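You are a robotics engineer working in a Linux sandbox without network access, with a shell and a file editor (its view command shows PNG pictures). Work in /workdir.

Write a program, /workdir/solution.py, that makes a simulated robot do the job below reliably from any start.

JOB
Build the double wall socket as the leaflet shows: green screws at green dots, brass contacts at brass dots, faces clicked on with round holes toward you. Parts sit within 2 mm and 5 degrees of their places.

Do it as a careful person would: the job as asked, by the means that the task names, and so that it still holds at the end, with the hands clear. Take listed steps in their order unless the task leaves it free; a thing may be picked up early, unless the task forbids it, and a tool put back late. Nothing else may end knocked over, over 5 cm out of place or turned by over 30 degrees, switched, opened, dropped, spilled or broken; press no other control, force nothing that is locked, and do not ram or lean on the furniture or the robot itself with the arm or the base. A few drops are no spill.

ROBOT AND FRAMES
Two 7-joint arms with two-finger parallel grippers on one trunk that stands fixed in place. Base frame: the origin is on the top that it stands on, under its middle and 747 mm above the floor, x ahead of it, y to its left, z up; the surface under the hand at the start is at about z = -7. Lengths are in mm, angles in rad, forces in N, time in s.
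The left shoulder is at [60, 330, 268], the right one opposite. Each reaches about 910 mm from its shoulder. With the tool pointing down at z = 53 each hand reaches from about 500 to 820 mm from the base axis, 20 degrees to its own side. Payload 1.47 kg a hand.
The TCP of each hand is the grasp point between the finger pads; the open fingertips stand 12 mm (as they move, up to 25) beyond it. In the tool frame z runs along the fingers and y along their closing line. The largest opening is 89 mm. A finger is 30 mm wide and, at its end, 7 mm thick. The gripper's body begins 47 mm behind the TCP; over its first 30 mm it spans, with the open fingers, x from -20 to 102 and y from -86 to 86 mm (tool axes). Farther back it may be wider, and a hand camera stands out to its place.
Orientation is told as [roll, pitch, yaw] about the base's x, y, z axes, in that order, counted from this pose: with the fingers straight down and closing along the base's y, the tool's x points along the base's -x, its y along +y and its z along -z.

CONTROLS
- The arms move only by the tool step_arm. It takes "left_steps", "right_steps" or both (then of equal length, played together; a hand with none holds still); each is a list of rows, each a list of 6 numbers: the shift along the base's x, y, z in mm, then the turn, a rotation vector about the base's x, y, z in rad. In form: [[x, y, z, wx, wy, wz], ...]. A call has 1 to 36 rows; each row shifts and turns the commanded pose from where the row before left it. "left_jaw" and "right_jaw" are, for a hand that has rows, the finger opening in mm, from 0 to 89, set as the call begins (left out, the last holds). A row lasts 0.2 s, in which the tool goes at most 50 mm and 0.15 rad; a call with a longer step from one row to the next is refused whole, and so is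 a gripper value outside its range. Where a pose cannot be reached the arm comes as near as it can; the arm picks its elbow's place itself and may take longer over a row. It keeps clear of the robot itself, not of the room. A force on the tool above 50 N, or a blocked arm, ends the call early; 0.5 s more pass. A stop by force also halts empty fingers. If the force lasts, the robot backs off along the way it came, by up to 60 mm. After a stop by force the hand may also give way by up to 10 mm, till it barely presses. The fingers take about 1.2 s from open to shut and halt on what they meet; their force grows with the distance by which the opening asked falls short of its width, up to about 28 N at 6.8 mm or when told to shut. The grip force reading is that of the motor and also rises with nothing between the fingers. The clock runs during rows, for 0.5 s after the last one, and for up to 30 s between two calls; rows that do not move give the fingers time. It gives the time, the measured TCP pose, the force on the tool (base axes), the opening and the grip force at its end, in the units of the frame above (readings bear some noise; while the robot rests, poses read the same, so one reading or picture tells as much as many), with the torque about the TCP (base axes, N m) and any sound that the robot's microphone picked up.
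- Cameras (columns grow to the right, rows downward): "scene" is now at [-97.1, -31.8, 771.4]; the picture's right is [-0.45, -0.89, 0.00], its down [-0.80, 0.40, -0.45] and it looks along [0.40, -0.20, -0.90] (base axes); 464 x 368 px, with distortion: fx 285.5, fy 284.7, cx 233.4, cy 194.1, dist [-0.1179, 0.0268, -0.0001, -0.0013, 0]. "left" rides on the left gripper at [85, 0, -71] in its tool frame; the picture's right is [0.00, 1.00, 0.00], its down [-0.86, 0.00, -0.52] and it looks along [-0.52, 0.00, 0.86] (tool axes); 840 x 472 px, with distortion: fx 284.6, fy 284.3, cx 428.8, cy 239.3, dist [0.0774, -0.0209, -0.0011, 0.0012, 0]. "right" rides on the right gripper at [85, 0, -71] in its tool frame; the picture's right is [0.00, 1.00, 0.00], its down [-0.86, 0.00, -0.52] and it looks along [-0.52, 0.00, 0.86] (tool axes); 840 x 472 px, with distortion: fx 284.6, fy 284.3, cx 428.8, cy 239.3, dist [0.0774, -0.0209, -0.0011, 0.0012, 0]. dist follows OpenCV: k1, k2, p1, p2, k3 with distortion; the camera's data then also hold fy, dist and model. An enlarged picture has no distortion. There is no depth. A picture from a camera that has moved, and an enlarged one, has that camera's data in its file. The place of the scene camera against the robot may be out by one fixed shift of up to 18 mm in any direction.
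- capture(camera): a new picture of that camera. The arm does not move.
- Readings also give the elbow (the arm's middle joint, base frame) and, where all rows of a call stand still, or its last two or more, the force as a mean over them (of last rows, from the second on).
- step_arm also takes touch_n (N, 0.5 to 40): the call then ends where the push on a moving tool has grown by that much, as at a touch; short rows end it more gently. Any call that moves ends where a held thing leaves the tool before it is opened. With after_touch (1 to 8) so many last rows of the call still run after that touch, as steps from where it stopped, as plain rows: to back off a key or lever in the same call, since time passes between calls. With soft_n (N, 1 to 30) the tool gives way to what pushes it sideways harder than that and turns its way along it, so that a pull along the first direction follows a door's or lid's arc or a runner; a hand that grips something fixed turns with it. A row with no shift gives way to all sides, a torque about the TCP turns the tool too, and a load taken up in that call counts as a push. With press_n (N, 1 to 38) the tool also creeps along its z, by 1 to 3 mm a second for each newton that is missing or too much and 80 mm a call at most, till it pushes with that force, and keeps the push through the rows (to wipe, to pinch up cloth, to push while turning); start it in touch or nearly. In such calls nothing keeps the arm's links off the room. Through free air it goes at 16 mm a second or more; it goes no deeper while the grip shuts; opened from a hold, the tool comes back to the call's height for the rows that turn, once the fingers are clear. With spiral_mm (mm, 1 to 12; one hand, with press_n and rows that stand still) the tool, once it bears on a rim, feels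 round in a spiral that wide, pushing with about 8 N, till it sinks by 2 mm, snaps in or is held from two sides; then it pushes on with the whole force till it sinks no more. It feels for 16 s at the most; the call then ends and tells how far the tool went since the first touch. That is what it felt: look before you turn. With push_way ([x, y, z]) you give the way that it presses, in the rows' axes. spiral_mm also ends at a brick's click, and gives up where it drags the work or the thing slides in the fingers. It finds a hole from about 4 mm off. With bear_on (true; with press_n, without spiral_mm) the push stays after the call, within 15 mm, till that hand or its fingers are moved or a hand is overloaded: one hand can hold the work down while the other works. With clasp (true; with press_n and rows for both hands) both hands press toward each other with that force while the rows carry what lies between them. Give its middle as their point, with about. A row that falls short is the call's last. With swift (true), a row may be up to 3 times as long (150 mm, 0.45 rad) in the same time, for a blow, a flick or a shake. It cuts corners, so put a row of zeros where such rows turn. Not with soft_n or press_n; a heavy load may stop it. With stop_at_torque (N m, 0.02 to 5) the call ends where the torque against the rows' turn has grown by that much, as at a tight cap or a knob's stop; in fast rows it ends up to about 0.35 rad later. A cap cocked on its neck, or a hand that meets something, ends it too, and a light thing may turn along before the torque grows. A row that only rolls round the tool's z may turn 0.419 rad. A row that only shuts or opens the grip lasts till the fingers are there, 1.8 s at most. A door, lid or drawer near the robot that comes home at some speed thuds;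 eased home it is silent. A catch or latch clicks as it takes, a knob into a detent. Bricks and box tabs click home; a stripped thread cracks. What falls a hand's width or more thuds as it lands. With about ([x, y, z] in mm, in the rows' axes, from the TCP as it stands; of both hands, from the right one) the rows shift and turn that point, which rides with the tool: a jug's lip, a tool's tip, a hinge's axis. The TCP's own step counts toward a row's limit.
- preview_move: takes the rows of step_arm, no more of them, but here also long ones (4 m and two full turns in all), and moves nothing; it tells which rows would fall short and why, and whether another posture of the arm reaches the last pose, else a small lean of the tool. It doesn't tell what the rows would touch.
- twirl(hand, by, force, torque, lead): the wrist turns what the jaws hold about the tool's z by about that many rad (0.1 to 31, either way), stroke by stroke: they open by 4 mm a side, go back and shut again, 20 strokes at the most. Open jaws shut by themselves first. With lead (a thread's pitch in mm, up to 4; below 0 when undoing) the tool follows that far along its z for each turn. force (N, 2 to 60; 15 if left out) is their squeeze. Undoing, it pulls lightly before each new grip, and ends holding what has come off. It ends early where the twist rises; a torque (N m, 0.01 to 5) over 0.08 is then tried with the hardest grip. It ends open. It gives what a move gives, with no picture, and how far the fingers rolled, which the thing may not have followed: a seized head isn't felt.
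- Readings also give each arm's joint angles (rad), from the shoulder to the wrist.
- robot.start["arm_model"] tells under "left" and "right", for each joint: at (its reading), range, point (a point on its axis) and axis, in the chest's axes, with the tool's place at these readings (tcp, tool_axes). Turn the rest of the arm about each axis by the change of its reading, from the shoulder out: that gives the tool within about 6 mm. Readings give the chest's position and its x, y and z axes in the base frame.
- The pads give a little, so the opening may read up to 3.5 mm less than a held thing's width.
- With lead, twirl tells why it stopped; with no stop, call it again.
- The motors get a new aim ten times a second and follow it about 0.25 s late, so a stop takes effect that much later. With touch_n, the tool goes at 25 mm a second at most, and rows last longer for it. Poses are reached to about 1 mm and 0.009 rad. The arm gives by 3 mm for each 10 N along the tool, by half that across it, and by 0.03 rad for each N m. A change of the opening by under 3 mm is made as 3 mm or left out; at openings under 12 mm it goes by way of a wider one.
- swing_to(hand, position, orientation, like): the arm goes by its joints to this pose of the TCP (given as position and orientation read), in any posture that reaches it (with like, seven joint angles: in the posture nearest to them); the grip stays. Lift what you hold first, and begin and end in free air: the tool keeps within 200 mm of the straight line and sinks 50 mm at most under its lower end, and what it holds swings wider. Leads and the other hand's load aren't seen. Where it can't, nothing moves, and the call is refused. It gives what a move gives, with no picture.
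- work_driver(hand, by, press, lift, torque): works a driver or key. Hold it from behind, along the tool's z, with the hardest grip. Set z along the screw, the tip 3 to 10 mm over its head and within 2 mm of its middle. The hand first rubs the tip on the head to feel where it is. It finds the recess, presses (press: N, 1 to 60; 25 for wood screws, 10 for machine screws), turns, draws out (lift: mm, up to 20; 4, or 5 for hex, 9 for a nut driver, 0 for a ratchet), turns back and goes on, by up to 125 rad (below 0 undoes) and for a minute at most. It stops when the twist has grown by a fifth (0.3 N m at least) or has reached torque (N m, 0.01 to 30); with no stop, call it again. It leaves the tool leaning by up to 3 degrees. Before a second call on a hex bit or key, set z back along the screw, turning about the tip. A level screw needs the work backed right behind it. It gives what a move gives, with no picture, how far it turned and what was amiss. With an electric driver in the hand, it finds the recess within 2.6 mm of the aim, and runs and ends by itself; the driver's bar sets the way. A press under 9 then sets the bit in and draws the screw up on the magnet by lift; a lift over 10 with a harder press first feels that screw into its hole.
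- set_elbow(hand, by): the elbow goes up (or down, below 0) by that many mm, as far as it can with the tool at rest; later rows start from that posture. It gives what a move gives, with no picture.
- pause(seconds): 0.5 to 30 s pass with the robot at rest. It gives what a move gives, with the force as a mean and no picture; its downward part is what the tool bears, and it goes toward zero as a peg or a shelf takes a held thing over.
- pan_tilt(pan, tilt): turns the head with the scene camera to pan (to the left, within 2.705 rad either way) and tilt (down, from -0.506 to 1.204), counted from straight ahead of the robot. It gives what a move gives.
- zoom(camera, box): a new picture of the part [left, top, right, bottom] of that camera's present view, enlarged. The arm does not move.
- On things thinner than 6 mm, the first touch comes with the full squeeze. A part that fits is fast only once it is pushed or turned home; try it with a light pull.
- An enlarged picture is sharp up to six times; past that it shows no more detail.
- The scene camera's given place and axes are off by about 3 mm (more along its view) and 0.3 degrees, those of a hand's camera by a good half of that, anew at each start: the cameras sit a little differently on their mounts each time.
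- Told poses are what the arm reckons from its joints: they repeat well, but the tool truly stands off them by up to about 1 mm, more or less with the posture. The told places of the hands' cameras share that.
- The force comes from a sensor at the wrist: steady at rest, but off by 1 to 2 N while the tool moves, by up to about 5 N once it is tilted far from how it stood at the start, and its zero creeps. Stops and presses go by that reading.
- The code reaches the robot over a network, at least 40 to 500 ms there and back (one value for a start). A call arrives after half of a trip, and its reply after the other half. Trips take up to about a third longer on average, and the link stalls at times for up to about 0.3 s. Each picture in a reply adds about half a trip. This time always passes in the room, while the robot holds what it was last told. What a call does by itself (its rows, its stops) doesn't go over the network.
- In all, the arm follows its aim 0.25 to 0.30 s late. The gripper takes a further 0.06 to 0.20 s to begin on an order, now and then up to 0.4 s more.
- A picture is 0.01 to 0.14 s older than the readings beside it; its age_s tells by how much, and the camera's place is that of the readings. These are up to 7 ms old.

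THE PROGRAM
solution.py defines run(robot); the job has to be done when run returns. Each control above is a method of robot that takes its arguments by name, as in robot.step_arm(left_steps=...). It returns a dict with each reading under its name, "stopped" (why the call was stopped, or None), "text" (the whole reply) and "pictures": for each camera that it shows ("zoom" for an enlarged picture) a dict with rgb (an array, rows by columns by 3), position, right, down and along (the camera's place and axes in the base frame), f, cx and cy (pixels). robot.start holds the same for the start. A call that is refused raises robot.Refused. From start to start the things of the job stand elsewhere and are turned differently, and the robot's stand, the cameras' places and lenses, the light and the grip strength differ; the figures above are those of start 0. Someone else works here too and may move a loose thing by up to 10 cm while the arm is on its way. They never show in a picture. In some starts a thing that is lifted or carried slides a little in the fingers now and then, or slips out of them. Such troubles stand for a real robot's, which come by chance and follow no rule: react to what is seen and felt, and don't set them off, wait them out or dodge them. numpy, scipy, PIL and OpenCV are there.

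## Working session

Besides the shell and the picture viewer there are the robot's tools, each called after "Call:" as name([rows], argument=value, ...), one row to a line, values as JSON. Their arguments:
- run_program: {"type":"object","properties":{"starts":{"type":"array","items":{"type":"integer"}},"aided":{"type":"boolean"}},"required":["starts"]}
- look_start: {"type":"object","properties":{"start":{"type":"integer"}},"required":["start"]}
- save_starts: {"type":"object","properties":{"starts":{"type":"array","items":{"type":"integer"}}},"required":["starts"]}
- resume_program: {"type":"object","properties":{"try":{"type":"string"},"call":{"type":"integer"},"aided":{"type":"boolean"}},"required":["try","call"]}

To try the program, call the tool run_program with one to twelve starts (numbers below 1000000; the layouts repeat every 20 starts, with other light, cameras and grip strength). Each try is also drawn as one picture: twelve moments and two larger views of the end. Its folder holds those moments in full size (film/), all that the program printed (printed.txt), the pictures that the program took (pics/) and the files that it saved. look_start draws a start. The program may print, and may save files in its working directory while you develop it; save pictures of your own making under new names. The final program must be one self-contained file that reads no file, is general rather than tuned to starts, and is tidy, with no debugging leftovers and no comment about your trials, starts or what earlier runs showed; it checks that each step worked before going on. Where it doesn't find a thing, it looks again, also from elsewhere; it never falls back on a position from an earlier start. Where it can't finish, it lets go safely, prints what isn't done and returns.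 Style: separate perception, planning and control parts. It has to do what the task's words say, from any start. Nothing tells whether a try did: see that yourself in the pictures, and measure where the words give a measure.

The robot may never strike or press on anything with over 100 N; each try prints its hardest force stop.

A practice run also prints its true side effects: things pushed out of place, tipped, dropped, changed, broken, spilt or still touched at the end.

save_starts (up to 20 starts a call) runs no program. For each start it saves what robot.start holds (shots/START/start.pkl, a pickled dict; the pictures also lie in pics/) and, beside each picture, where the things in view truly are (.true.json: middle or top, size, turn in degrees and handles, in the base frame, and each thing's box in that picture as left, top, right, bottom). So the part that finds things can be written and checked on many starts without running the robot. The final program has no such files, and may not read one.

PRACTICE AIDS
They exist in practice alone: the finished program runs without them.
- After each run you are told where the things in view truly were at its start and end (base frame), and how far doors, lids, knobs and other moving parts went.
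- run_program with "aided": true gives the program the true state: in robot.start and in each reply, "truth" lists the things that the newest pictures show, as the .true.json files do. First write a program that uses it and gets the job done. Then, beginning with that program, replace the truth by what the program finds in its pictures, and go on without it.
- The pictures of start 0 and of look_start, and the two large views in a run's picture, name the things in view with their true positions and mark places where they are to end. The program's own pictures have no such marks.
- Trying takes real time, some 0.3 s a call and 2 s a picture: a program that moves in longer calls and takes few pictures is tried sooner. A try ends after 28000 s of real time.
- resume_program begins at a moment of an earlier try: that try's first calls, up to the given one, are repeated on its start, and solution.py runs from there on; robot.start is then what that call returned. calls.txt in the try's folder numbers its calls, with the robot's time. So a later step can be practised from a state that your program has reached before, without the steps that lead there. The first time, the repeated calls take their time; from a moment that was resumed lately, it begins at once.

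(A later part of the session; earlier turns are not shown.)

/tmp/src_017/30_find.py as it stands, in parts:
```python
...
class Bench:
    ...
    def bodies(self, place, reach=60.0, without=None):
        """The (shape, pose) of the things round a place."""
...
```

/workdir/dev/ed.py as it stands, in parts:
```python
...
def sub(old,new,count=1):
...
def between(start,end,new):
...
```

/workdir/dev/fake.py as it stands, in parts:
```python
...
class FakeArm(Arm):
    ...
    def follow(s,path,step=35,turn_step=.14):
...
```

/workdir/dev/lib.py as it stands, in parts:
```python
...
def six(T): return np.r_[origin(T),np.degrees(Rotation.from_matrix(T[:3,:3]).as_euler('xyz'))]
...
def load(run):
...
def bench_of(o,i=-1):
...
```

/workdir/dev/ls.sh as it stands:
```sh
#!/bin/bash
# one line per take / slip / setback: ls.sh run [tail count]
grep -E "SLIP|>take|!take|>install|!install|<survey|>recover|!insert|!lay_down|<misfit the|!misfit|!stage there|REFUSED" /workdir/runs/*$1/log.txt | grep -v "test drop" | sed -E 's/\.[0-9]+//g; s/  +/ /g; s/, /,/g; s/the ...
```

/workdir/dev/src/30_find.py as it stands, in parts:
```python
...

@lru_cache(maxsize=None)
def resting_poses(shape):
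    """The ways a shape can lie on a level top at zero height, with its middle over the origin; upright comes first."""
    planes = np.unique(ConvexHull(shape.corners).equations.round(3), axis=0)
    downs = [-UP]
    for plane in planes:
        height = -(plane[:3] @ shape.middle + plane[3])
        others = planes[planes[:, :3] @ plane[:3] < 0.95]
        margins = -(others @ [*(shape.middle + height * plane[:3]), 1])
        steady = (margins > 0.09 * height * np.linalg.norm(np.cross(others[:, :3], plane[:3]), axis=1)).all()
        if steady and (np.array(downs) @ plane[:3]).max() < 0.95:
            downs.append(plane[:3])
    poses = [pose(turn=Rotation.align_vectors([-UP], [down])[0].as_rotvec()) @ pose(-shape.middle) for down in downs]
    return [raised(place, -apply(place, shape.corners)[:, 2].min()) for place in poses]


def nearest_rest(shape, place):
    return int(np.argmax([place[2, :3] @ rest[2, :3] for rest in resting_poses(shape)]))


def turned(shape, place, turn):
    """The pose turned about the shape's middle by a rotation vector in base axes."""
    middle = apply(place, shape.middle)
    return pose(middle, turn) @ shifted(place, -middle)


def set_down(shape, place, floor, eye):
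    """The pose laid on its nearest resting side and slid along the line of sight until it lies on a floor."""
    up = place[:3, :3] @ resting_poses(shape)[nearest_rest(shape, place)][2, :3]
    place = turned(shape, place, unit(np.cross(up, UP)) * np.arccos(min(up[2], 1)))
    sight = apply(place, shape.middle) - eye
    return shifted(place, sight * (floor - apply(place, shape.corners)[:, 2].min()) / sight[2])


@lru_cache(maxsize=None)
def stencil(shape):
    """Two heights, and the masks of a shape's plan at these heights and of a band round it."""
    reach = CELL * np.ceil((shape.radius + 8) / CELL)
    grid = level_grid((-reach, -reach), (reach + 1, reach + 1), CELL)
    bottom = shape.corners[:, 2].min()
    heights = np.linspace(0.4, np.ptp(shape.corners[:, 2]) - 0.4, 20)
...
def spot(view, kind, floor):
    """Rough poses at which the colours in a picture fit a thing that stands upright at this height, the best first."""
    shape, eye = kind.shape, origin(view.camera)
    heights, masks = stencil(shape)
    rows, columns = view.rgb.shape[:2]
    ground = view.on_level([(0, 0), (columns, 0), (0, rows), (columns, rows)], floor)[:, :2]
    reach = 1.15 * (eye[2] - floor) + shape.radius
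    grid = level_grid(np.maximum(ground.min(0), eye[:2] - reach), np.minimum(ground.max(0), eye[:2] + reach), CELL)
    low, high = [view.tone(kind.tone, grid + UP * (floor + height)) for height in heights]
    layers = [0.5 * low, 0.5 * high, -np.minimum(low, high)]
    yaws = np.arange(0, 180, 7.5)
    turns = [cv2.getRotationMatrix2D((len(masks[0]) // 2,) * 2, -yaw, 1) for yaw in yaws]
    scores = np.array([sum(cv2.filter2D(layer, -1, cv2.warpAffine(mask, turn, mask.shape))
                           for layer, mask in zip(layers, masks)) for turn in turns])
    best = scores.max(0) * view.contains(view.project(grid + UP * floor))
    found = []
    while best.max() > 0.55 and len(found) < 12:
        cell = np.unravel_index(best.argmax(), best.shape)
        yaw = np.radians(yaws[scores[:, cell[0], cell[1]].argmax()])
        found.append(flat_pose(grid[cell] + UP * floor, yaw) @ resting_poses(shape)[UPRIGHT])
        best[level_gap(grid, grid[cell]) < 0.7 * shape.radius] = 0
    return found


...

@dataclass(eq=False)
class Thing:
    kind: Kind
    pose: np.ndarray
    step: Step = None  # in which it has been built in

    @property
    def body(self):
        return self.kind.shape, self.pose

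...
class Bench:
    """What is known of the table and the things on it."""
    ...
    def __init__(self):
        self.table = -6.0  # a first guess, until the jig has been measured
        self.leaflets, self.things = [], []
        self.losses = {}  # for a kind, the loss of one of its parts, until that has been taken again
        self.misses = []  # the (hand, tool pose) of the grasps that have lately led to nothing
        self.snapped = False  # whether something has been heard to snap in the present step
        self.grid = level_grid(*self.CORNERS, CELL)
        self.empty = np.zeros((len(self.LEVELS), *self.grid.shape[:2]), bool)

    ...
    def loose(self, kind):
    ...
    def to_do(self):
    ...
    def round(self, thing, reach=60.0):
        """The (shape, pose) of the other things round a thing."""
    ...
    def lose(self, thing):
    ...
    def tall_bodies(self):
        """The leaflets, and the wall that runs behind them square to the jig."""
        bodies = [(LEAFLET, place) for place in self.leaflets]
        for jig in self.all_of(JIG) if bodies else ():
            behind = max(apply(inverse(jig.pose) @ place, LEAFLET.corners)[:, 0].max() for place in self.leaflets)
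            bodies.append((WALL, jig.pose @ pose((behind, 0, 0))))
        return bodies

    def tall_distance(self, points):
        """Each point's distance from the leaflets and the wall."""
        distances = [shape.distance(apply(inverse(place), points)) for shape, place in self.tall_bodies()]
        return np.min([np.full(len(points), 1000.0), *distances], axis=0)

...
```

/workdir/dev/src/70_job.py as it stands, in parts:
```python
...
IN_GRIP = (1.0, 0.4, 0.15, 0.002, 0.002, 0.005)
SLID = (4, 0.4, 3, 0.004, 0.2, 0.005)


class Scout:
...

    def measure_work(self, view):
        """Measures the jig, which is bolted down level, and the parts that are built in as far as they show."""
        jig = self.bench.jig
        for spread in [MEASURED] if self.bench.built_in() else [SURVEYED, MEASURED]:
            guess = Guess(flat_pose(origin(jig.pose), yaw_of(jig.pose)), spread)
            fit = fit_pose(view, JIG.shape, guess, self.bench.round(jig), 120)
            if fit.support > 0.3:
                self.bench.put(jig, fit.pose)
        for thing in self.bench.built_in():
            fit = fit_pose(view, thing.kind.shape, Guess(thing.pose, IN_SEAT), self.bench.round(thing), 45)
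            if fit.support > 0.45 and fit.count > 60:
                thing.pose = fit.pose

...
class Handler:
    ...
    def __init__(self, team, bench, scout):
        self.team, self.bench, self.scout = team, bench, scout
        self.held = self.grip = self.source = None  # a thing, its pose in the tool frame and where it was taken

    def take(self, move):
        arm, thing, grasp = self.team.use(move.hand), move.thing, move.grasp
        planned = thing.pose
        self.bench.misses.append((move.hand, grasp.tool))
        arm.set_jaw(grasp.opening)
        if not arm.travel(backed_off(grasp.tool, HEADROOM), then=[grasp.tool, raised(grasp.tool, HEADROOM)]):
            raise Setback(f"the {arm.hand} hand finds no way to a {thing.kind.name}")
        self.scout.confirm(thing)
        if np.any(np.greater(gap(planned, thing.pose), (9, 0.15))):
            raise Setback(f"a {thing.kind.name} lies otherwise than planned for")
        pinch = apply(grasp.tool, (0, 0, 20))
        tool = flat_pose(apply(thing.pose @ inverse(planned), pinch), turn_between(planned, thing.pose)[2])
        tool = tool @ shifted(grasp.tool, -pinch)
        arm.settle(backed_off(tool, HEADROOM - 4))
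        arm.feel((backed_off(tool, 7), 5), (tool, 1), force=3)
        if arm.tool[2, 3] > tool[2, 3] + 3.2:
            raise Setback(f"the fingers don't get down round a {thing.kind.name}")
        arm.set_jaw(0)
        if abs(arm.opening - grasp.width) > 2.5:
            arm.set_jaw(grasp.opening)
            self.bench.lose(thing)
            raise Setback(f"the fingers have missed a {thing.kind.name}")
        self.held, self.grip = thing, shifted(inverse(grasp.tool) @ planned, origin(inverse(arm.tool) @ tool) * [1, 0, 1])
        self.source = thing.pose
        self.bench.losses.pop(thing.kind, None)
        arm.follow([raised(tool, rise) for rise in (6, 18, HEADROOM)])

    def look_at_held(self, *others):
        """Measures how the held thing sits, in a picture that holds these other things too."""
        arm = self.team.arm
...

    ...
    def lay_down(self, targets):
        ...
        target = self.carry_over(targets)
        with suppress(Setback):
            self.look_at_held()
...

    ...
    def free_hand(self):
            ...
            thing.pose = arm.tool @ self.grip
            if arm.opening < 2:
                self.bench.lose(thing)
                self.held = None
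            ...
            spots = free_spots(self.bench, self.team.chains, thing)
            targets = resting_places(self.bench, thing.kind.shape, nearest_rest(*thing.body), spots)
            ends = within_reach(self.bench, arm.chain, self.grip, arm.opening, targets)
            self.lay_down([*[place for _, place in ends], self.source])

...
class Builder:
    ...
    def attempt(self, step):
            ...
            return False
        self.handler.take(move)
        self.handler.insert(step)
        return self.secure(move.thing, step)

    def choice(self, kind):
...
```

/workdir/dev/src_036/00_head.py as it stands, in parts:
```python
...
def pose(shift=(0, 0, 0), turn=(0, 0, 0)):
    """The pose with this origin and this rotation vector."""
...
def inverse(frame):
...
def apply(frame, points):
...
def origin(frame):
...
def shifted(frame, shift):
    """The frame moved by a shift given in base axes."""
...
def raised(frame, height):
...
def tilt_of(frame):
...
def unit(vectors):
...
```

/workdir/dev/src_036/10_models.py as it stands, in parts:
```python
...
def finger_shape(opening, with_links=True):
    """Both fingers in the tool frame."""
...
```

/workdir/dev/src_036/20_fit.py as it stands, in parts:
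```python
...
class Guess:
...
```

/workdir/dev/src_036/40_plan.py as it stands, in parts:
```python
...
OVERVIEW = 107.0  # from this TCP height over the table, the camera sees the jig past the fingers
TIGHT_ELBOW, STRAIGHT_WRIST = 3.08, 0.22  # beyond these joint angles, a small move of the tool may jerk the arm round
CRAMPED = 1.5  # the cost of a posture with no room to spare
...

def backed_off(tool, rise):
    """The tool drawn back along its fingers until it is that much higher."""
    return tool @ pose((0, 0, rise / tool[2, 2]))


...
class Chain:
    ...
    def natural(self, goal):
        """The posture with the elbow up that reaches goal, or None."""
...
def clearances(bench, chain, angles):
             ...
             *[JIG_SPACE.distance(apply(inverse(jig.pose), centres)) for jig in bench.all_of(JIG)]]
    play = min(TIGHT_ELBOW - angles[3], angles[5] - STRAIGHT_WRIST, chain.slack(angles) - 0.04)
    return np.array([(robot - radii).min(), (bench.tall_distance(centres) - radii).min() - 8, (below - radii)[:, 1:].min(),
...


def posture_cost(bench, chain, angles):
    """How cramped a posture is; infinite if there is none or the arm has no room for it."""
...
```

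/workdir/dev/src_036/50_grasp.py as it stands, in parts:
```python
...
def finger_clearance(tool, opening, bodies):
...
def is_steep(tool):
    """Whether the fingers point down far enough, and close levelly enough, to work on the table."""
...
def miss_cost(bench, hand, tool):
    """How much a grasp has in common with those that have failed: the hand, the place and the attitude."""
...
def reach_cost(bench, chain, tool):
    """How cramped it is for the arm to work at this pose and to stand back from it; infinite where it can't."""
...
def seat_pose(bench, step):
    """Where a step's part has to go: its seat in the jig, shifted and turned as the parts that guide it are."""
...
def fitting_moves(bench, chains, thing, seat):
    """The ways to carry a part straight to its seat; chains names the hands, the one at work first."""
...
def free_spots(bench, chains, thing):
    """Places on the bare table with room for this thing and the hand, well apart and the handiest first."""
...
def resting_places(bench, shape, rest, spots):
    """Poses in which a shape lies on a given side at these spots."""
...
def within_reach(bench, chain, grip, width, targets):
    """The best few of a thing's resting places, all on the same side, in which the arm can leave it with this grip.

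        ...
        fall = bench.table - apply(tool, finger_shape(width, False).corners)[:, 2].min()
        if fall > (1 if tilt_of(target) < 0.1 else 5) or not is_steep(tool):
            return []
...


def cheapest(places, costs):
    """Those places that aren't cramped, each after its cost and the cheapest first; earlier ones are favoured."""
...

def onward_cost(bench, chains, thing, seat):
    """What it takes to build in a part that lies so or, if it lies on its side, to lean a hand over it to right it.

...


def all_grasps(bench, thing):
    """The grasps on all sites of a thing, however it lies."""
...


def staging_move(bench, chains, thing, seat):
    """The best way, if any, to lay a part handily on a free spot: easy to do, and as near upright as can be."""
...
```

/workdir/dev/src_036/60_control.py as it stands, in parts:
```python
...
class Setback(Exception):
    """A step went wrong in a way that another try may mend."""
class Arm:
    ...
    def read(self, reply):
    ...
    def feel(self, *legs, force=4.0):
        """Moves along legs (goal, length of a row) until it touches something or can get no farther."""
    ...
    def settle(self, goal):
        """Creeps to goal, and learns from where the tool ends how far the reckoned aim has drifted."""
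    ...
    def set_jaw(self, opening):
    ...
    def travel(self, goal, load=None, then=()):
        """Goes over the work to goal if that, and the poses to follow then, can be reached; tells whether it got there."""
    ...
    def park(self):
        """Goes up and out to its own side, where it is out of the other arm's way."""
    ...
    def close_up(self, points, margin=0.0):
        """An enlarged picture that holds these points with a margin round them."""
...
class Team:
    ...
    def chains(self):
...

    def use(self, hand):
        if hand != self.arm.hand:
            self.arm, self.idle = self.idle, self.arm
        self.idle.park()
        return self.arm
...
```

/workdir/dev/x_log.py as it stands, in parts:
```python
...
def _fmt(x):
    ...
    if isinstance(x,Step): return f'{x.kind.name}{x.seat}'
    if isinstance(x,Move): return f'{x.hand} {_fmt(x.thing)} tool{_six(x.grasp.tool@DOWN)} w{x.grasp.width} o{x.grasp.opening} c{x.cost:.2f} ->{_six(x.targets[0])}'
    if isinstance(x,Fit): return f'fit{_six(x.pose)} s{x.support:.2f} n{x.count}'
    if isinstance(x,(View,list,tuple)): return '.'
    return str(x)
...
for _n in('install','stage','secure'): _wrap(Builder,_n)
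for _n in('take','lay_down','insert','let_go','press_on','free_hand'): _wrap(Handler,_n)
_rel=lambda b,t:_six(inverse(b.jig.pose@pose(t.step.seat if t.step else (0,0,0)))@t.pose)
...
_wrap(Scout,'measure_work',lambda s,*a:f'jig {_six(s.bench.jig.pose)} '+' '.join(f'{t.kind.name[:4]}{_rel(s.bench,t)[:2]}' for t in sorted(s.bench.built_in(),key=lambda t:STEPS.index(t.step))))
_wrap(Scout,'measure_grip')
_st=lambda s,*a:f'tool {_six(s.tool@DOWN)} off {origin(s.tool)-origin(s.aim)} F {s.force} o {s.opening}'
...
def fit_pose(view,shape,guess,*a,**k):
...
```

```bash
cd /workdir/dev; export OMP_NUM_THREADS=1 OPENBLAS_NUM_THREADS=1; cp -r src src_037; cat > e.py <<'E'
from ed import *
sub('''TIGHT_ELBOW, STRAIGHT_WRIST = 3.08, 0.22  # beyond these joint angles, a small move of the tool may jerk the arm round''',
'''TIGHT_ELBOW, STRAIGHT_ELBOW, STRAIGHT_WRIST = 3.08, 0.7, 0.22  # beyond these joint angles the arm is hard to steer''')
sub('play = min(TIGHT_ELBOW - angles[3], angles[5]','play = min(TIGHT_ELBOW - angles[3], angles[3] - STRAIGHT_ELBOW, angles[5]')
sub('''def backed_off(tool, rise):
    """The tool drawn back along its fingers until it is that much higher."""
    return tool @ pose((0, 0, rise / tool[2, 2]))
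''','''def drawn_back(tool, distance):
    return tool @ pose((0, 0, -distance))


def backed_off(tool, rise):
    """The tool drawn back along its fingers until it is that much higher."""
    return drawn_back(tool, -rise / tool[2, 2])
''')
sub('''TIGHT_ELBOW, STRAIGHT_ELBOW''','''STAND_OFF = 90.0  # from this far back, a hand reaches for a part in the other hand
TIGHT_ELBOW, STRAIGHT_ELBOW''')
sub('''@dataclass
class Move:''','''@dataclass
class Relay:
    """How the other hand takes a part over in the air."""
    meeting: np.ndarray  # the part's pose
    grasp: Grasp  # in the part's frame


@dataclass
class Move:''')
sub('''the best first
    cost: float
''','''the best first
    cost: float
    relay: Relay = None
''')
sub('''        if fall > (1 if tilt_of(target) < 0.1 else 5) or not is_steep(tool):''','''        if fall > 1 or not is_steep(tool):''')
between('def onward_cost(','def all_grasps(','''def fitting_cost(bench, chains, thing, seat):
    return min((move.cost for move in fitting_moves(bench, chains, thing, seat)), default=np.inf)


''')
between('def staging_move(',None,'''@lru_cache(maxsize=None)
def upright_grasps(kind):
    """The grasps, in a part's frame and the best first, with which it can be laid down upright."""
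    return sorted(all_grasps(Bench(), Thing(kind, pose())), key=lambda grasp: grasp.cost)


def hands_apart(first, second):
    """Whether two hands have room at these grasps of one part, with their fingers shut and open."""
    if first.tool[:3, 2] @ second.tool[:3, 2] > 0.1:
        return False
    centres, radii = HAND_SPHERES[1:, :3], HAND_SPHERES[1:, 3]
    gaps = np.linalg.norm(apply(first.tool, centres)[:, None] - apply(second.tool, centres), axis=-1) - radii[:, None] - radii
    return gaps.min() > 20 and all(finger_clearance(first.tool, one, [(finger_shape(other), second.tool)]) > 6
                                   for one in (first.width, first.opening) for other in (second.width, second.opening))


def meeting_places(bench, giver, taker, first, second):
    """Poses of a part in the air, each after its cost, at which two arms reach these tool poses in its frame."""
    turn = Rotation.align_vectors([unit([*(taker.base - giver.base), 0])], [unit(first[:3, 2] - second[:3, 2])])[0]
    places = [pose((x, 0, bench.table + z), (0, roll, 0)) @ pose(turn=turn.as_rotvec())
              for z in (170, 270) for x in (330, 270) for roll in np.arange(12) * PI / 6]
    places = [place for place in places if (place @ first)[2, 2] < 0.15]
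    return cheapest(places, [max(posture_cost(bench, chain, chain.natural(drawn_back(place @ tool, distance)))
                                 for chain, tool in ((giver, first), (taker, second)) for distance in (0, STAND_OFF))
                             for place in places])


def direct_move(bench, chains, move):
    """The move with only those of its targets that its hand can reach, if there are any."""
    ends = within_reach(bench, chains[move.hand], inverse(move.grasp.tool) @ move.thing.pose, move.grasp.width, move.targets)
    return replace(move, targets=[place for _, place in ends], cost=move.cost + ends[0][0] + 1 / len(ends)) if ends else None


def relayed_move(bench, chains, move):
    """The move as the other hand can finish it, if it can."""
    giver, taker = [chains[hand] for hand in sorted(chains, key=lambda hand: hand != move.hand)]
    first = replace(move.grasp, tool=inverse(move.thing.pose) @ move.grasp.tool)
    for second in itertools.islice((grasp for grasp in upright_grasps(move.thing.kind) if hands_apart(first, grasp)), 3):
        ends = within_reach(bench, taker, inverse(second.tool), second.width, move.targets)
        for _, meeting in meeting_places(bench, giver, taker, first.tool, second.tool) if ends else ():
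            return replace(move, targets=[place for _, place in ends], relay=Relay(meeting, second))
    return None


def staging_move(bench, chains, thing, seat):
    """The best way, if any, to lay a part on a free spot.

    It is laid upright and handy for building in, if need be by way of the other hand; failing that, as it lies.
    """
    shape, spots = thing.kind.shape, free_spots(bench, chains, thing)
    upright, lying = [resting_places(bench, shape, rest, spots) for rest in (UPRIGHT, nearest_rest(*thing.body))]
    costs = [fitting_cost(bench, chains, Thing(thing.kind, place), seat) for place in upright]
    handy = [place for _, place in cheapest(upright, costs)]
    plans, best = [], None
    for grasp, (rank, hand) in itertools.product(all_grasps(bench, thing), enumerate(chains)):
        cost = grasp.cost + 0.1 * rank + miss_cost(bench, hand, grasp.tool) + reach_cost(bench, chains[hand], grasp.tool)
        plans += [(finish, Move(hand, thing, grasp, targets, cost + extra))
                  for finish, targets, extra in ((direct_move, handy, 0), (relayed_move, handy, 4), (direct_move, lying, 7))]
    for finish, move in sorted(plans, key=lambda plan: plan[1].cost):
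        if move.cost + 0.5 >= (best.cost if best else np.inf):
            break
        best = min(filter(None, (best, finish(bench, chains, move))), key=lambda move: move.cost, default=None)
    return best

''')
sub('''        self.snapped = False  #''','''        self.aloft = []  # the (shape, pose) of what one hand holds out to the other
        self.snapped = False  #''')
sub('''        """The leaflets, and the wall that runs behind them square to the jig."""''','''        """The leaflets, the wall that runs behind them square to the jig, and what is held aloft."""''')
sub('''pose((behind, 0, 0))))
        return bodies''','''pose((behind, 0, 0))))
        return bodies + self.aloft''')
sub('''"""Each point's distance from the leaflets and the wall."""''','''"""Each point's distance from the tall bodies."""''')
sub('''    def use(self, hand):
        if hand != self.arm.hand:
            self.arm, self.idle = self.idle, self.arm
''','''    def swap(self):
        self.arm, self.idle = self.idle, self.arm

    def use(self, hand):
        if hand != self.arm.hand:
            self.swap()
''')
sub('''SLID = (4, 0.4, 3, 0.004, 0.2, 0.005)
''','''SLID = (4, 0.4, 3, 0.004, 0.2, 0.005)
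HELD_OUT = (1.2, 1.2, 1.2, 0.012, 0.012, 0.012)
''')
sub('''    def measure_work(self, view):''','''    def measure_offered(self, thing):
        """Measures with the idle hand's camera what the other hand holds out to it."""
        giver, view = self.team.arm, self.team.idle.close_up(thing.corners, 6)
        fit = fit_pose(view, thing.kind.shape, Guess(thing.pose, HELD_OUT), [(finger_shape(giver.opening), giver.tool)])
        if fit.support > 0.38 * thing.kind.clarity:
            thing.pose = fit.pose

    def measure_work(self, view):''')
sub('''        self.held = self.grip = self.source = None  # a thing, its pose in the tool frame and where it was taken
''','''        self.held = self.grip = self.width = None  # a thing, its pose in the tool frame and its width between the pads
        self.source = None  # a pose in which this hand can put it down
''')
between('''        arm.feel((backed_off(tool, 7), 5), (tool, 1), force=3)''','''    def look_at_held(''','''        if not self.close_on(arm, tool, replace(grasp, tool=inverse(planned) @ grasp.tool)):
            self.bench.lose(thing)
            raise Setback(f"the fingers have missed a {thing.kind.name}")
        self.held, self.source = thing, thing.pose
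        self.bench.losses.pop(thing.kind, None)
        arm.follow([raised(tool, rise) for rise in (6, 18, HEADROOM)])

    def close_on(self, arm, tool, grasp):
        """Moves on to a tool pose and shuts the fingers in a grasp given in a part's frame; tells whether they hold it."""
        arm.feel((drawn_back(tool, 8), 5), (tool, 1), force=3)
        if apply(inverse(arm.tool), origin(tool))[2] > 3.5:
            raise Setback(f"the {arm.hand} hand's fingers don't get round a part")
        arm.set_jaw(0)
        if abs(arm.opening - grasp.width) > 2.5:
            arm.set_jaw(grasp.opening)
            return False
        self.grip, self.width = shifted(inverse(grasp.tool), origin(inverse(arm.tool) @ tool) * [1, 0, 1]), grasp.width
        return True

    def hand_over(self, move):
        """Passes the held part to the other hand. Whichever hand is empty after that goes back to its side."""
        giver, taker, thing, grasp = self.team.arm, self.team.idle, self.held, move.relay.grasp
        tool = move.relay.meeting @ inverse(self.grip)
        if not giver.travel(tool, apply(self.grip, thing.kind.shape.corners), [drawn_back(tool, STAND_OFF)]):
            raise Setback(f"the {giver.hand} hand finds no way to the other")
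        thing.pose = giver.tool @ self.grip
        with suppress(Setback):
            self.look_at_held()
        tool, self.bench.aloft = thing.pose @ grasp.tool, [thing.body]
        try:
            taker.set_jaw(grasp.opening)
            if not taker.travel(drawn_back(tool, STAND_OFF), then=[tool]):
                raise Setback(f"the {taker.hand} hand finds no way to the other")
            taker.follow([drawn_back(tool, 44)], 15)
            self.scout.measure_offered(thing)
            tool = thing.pose @ grasp.tool
            taker.settle(drawn_back(tool, 40))
            if not self.close_on(taker, tool, grasp):
                raise Setback(f"the {thing.kind.name} hasn't been handed over")
            self.team.swap()
            self.source = move.targets[0]
            giver.set_jaw(move.grasp.opening)
        finally:
            self.part_hands()

    def part_hands(self):
        idle = self.team.idle
        try:
            idle.follow([drawn_back(idle.aim, distance) for distance in (5, 15, 40, STAND_OFF)])
            idle.park()
        finally:
            self.bench.aloft = []

''')
sub('''            if arm.opening < 2:
''','''            if arm.opening < max(2, self.width - 4):
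''')
sub('''nearest_rest(*thing.body), spots)
            ends = within_reach(self.bench, arm.chain, self.grip, arm.opening, targets)''','''nearest_rest(thing.kind.shape, self.source), spots)
            ends = within_reach(self.bench, arm.chain, self.grip, self.width, targets)''')
sub('''        self.handler.take(move)
        self.handler.lay_down(move.targets)''','''        self.handler.take(move)
        if move.relay:
            self.handler.hand_over(move)
        self.handler.lay_down(move.targets)''')
sub('''        thing.pose = giver.tool @ self.grip
        with suppress''','''        with suppress''')
E
python3 e.py; sed -i "s/for _n in('take','lay_down',/for _n in('take','hand_over','lay_down',/; s/^_wrap(Scout,'measure_grip')/_wrap(Scout,'measure_grip');_wrap(Scout,'measure_offered',lambda s,t:_fmt(t));_wrap(Handler,'close_on',lambda s,a,*k:f'F {a.force} o {a.opening}')/; s/c{x.cost:.2f} ->/c{x.cost:.2f} {\"RELAY\"+str(x.relay.grasp.width) if x.relay else \"\"}->/; s/isinstance(x,(View,list,tuple))/isinstance(x,(View,list,tuple,Arm,Grasp))/" x_log.py; sed -i 's/|!insert|/|!insert|!hand_over|/' ls.sh; cat fake.py | head -60
cat > t.py <<'E'
from lib import *
import re
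for r,call in(('128',772),('129',621),('130',385),('131',821),('135',159)):
    o=load('037_start'+r);L=open(f'/workdir/runs/037_start{r}/log.txt').read();i=int(re.search(rf'\n *{call} .* v(\d+)',L).group(1))+1
    b=bench_of(o,min(i,len(o)-1));st=b.to_do()[0];th=max(b.loose(st.kind),key=lambda t:tilt_of(t.pose));t=time.time()
    m=staging_move(b,CH,th,seat_pose(b,st))
    print(r,f'{time.time()-t:.0f}s',six(th.pose).round(),m and (m.hand,six(m.grasp.tool@DOWN).round(),m.grasp.width,round(m.cost,1),six(m.targets[0]).round(),m.relay and (six(m.relay.meeting).round(),six(m.relay.grasp.tool@DOWN).round(),m.relay.grasp.width,m.relay.grasp.opening)))
E
python3 t.py | sed 's/np.float64//g; s/array//g; s/  */ /g'
```

```text
from lib import *
class FakeArm(Arm):
    def __init__(s,bench,hand,tool=None,angles=None):
        s.bench,s.hand,s.chain=bench,hand,CH[hand];s.side=1 if hand=='left' else -1;s.opening=40.;s.parked=False;s.log=''
        class R: Refused=KeyError
        s.robot=R
        if tool is None and angles is None: tool=tool_pose((s.chain.base[0]+60,s.chain.base[1]+s.side*380,HIGH),-s.side*PI/2)
        s.angles=s.chain.natural(tool) if angles is None else angles;s.tool=s.aim=s.chain.forward(s.angles)[0]
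    def preview(s,path):
        a,T=s.angles,s.aim
        if len(path)==1: return ''
        for g in path:
            for p in line(T,g,40,.15):
                a=s.chain.solve(a,p)
                if a is None or clearances(s.bench,s.chain,a)[0]<-17: s.log+='x';return 'short'
            T=g
        return ''
    def follow(s,path,step=35,turn_step=.14):
        for g in path:
            for p in line(s.aim,g,step,turn_step):
                a=s.chain.solve(s.angles,p)
                if a is None: raise Setback('short')
                s.angles=a
            s.tool=s.aim=g
        s.log+=f'f{len(path)}'
    def swing(s,goal,like): s.log+=f's{np.abs(like-s.angles).max():.1f}';s.angles=like
def play(b,t,seat,arms=None,verbose=True):
    arms=arms or {h:FakeArm(b,h) for h in CH};out='';t0=time.time();b.misses=[]
    for _ in range(8):
        ms=list(fitting_moves(b,CH,t,seat))
        for m in ms: m.cost+=miss_cost(b,m.hand,m.grasp.tool)
        m=min(ms,key=lambda m:m.cost,default=None);fit=m is not None and m.cost<=5
        if not fit: m=staging_move(b,CH,t,seat)
        if m is None: return out+f' NONE {time.time()-t0:.0f}s'
        a=arms[m.hand];a.log='';a.opening=m.grasp.opening;g=m.grasp.tool;b.misses.append((m.hand,g))
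        out+=f" | {m.hand[0]} w{m.grasp.width:.0f} p{np.degrees(tilt_of(g@DOWN)):.0f} c{m.cost:.1f} t{np.degrees(tilt_of(m.targets[0])):.0f}"
        if not a.travel(backed_off(g,HEADROOM),then=[g,raised(g,HEADROOM)]): out+=' NOWAY '+a.log;continue
        b.misses=[];a.follow([g,raised(g,HEADROOM)]);grip=inverse(g)@t.pose;a.opening=m.grasp.width;C=t.kind.shape.corners;a.log+='/'
        for T in m.targets:
            tool=T@inverse(grip)
            if a.travel(raised(tool,b.table+HEADROOM-apply(T,C)[:,2].min()),apply(grip,C),[tool]): break
        else: return out+' NOCARRY '+a.log
        a.follow([tool]);t.pose=T
        try: a.follow([backed_off(tool,b.table+HEADROOM+55-tool[2,3])])
        except Setback: a.log+='W!'
        a.log+='/'
        try: a.park()
        except Setback: return out+' NOPARK '+a.log
        out+=' '+a.log*verbose
        if fit: return out+f' fit {time.time()-t0:.0f}s'
    return out+' LOOP'
if __name__=='__main__':
    for run,kind in (('029_start80',BRASS),('029_start83',FACE),('029_start88',BRACKET),('029_start94',FACE),('029_start96',FACE)):
        o=load(run);i=max(i for i,d in enumerate(o) if any(n==kind.name and s is None and p[2,3]<d['table']+40 for n,p,s in d['things']))
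        b=bench_of(o,i)
        for t in b.loose(kind):
            seat=b.jig.pose@pose(next(s for s in b.to_do() if s.kind is kind).seat)
            print(run,six(t.pose).round(0),play(b,t,seat),flush=True)
128 9s [ 321. 252. 17. -180. 0. 173.] ('right', ([321., 252., 24., -0., -0., 83.]), 63.2, (1.8), ([310., 200., -1., 0., 0., -7.]), (([ 330., 0., 169., 90., 60., -180.]), ([-0., 0., 26., 0., 0., 0.]), 34, 44))
129 7s [ 230. 131. 11. 180. 0. -125.] ('right', ([230., 131., 15., -0., 0., 145.]), 66.8, (2.1), ([230., 130., -9., 0., 0., 10.]), (([ 330., 0., 161., 90., 60., -180.]), ([ -3., -13., 30., 0., 0., 0.]), 4.6, 20.6))
130 186s [501. 490. 12. 180. -0. 175.] ('left', ([501., 490., 16., 0., 0., 85.]), 66.8, (5.4), ([530., 570., 11., 180., 0., 175.]), None)
131 7s [ 289. 364. 11. -180. -0. 3.] ('left', ([ 291., 364., 25., -0., -15., -177.]), 34, (2.2), ([280., 210., -7., 0., 0., 48.]), (([330., 0., 163., 93., 22., 8.]), ([ -0., 0., 21., 0., -0., -90.]), 63.2, 73.2))
135 22s [368. 384. 16. 180. -0. 124.] ('right', ([ 371., 386., 24., -0., 25., -146.]), 66.8, (2.8), ([300., 580., -4., 0., 0., -11.]), (([330., 0., 266., -78., 60., -0.]), ([ -3., -13., 30., 0., 0., 0.]), 4.6, 20.6))/workdir/dev/src/30_find.py:426: RuntimeWarning: overflow encountered in multiply
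  distances = (distance_from(~bare) - distance_from(bare)) * CELL
```

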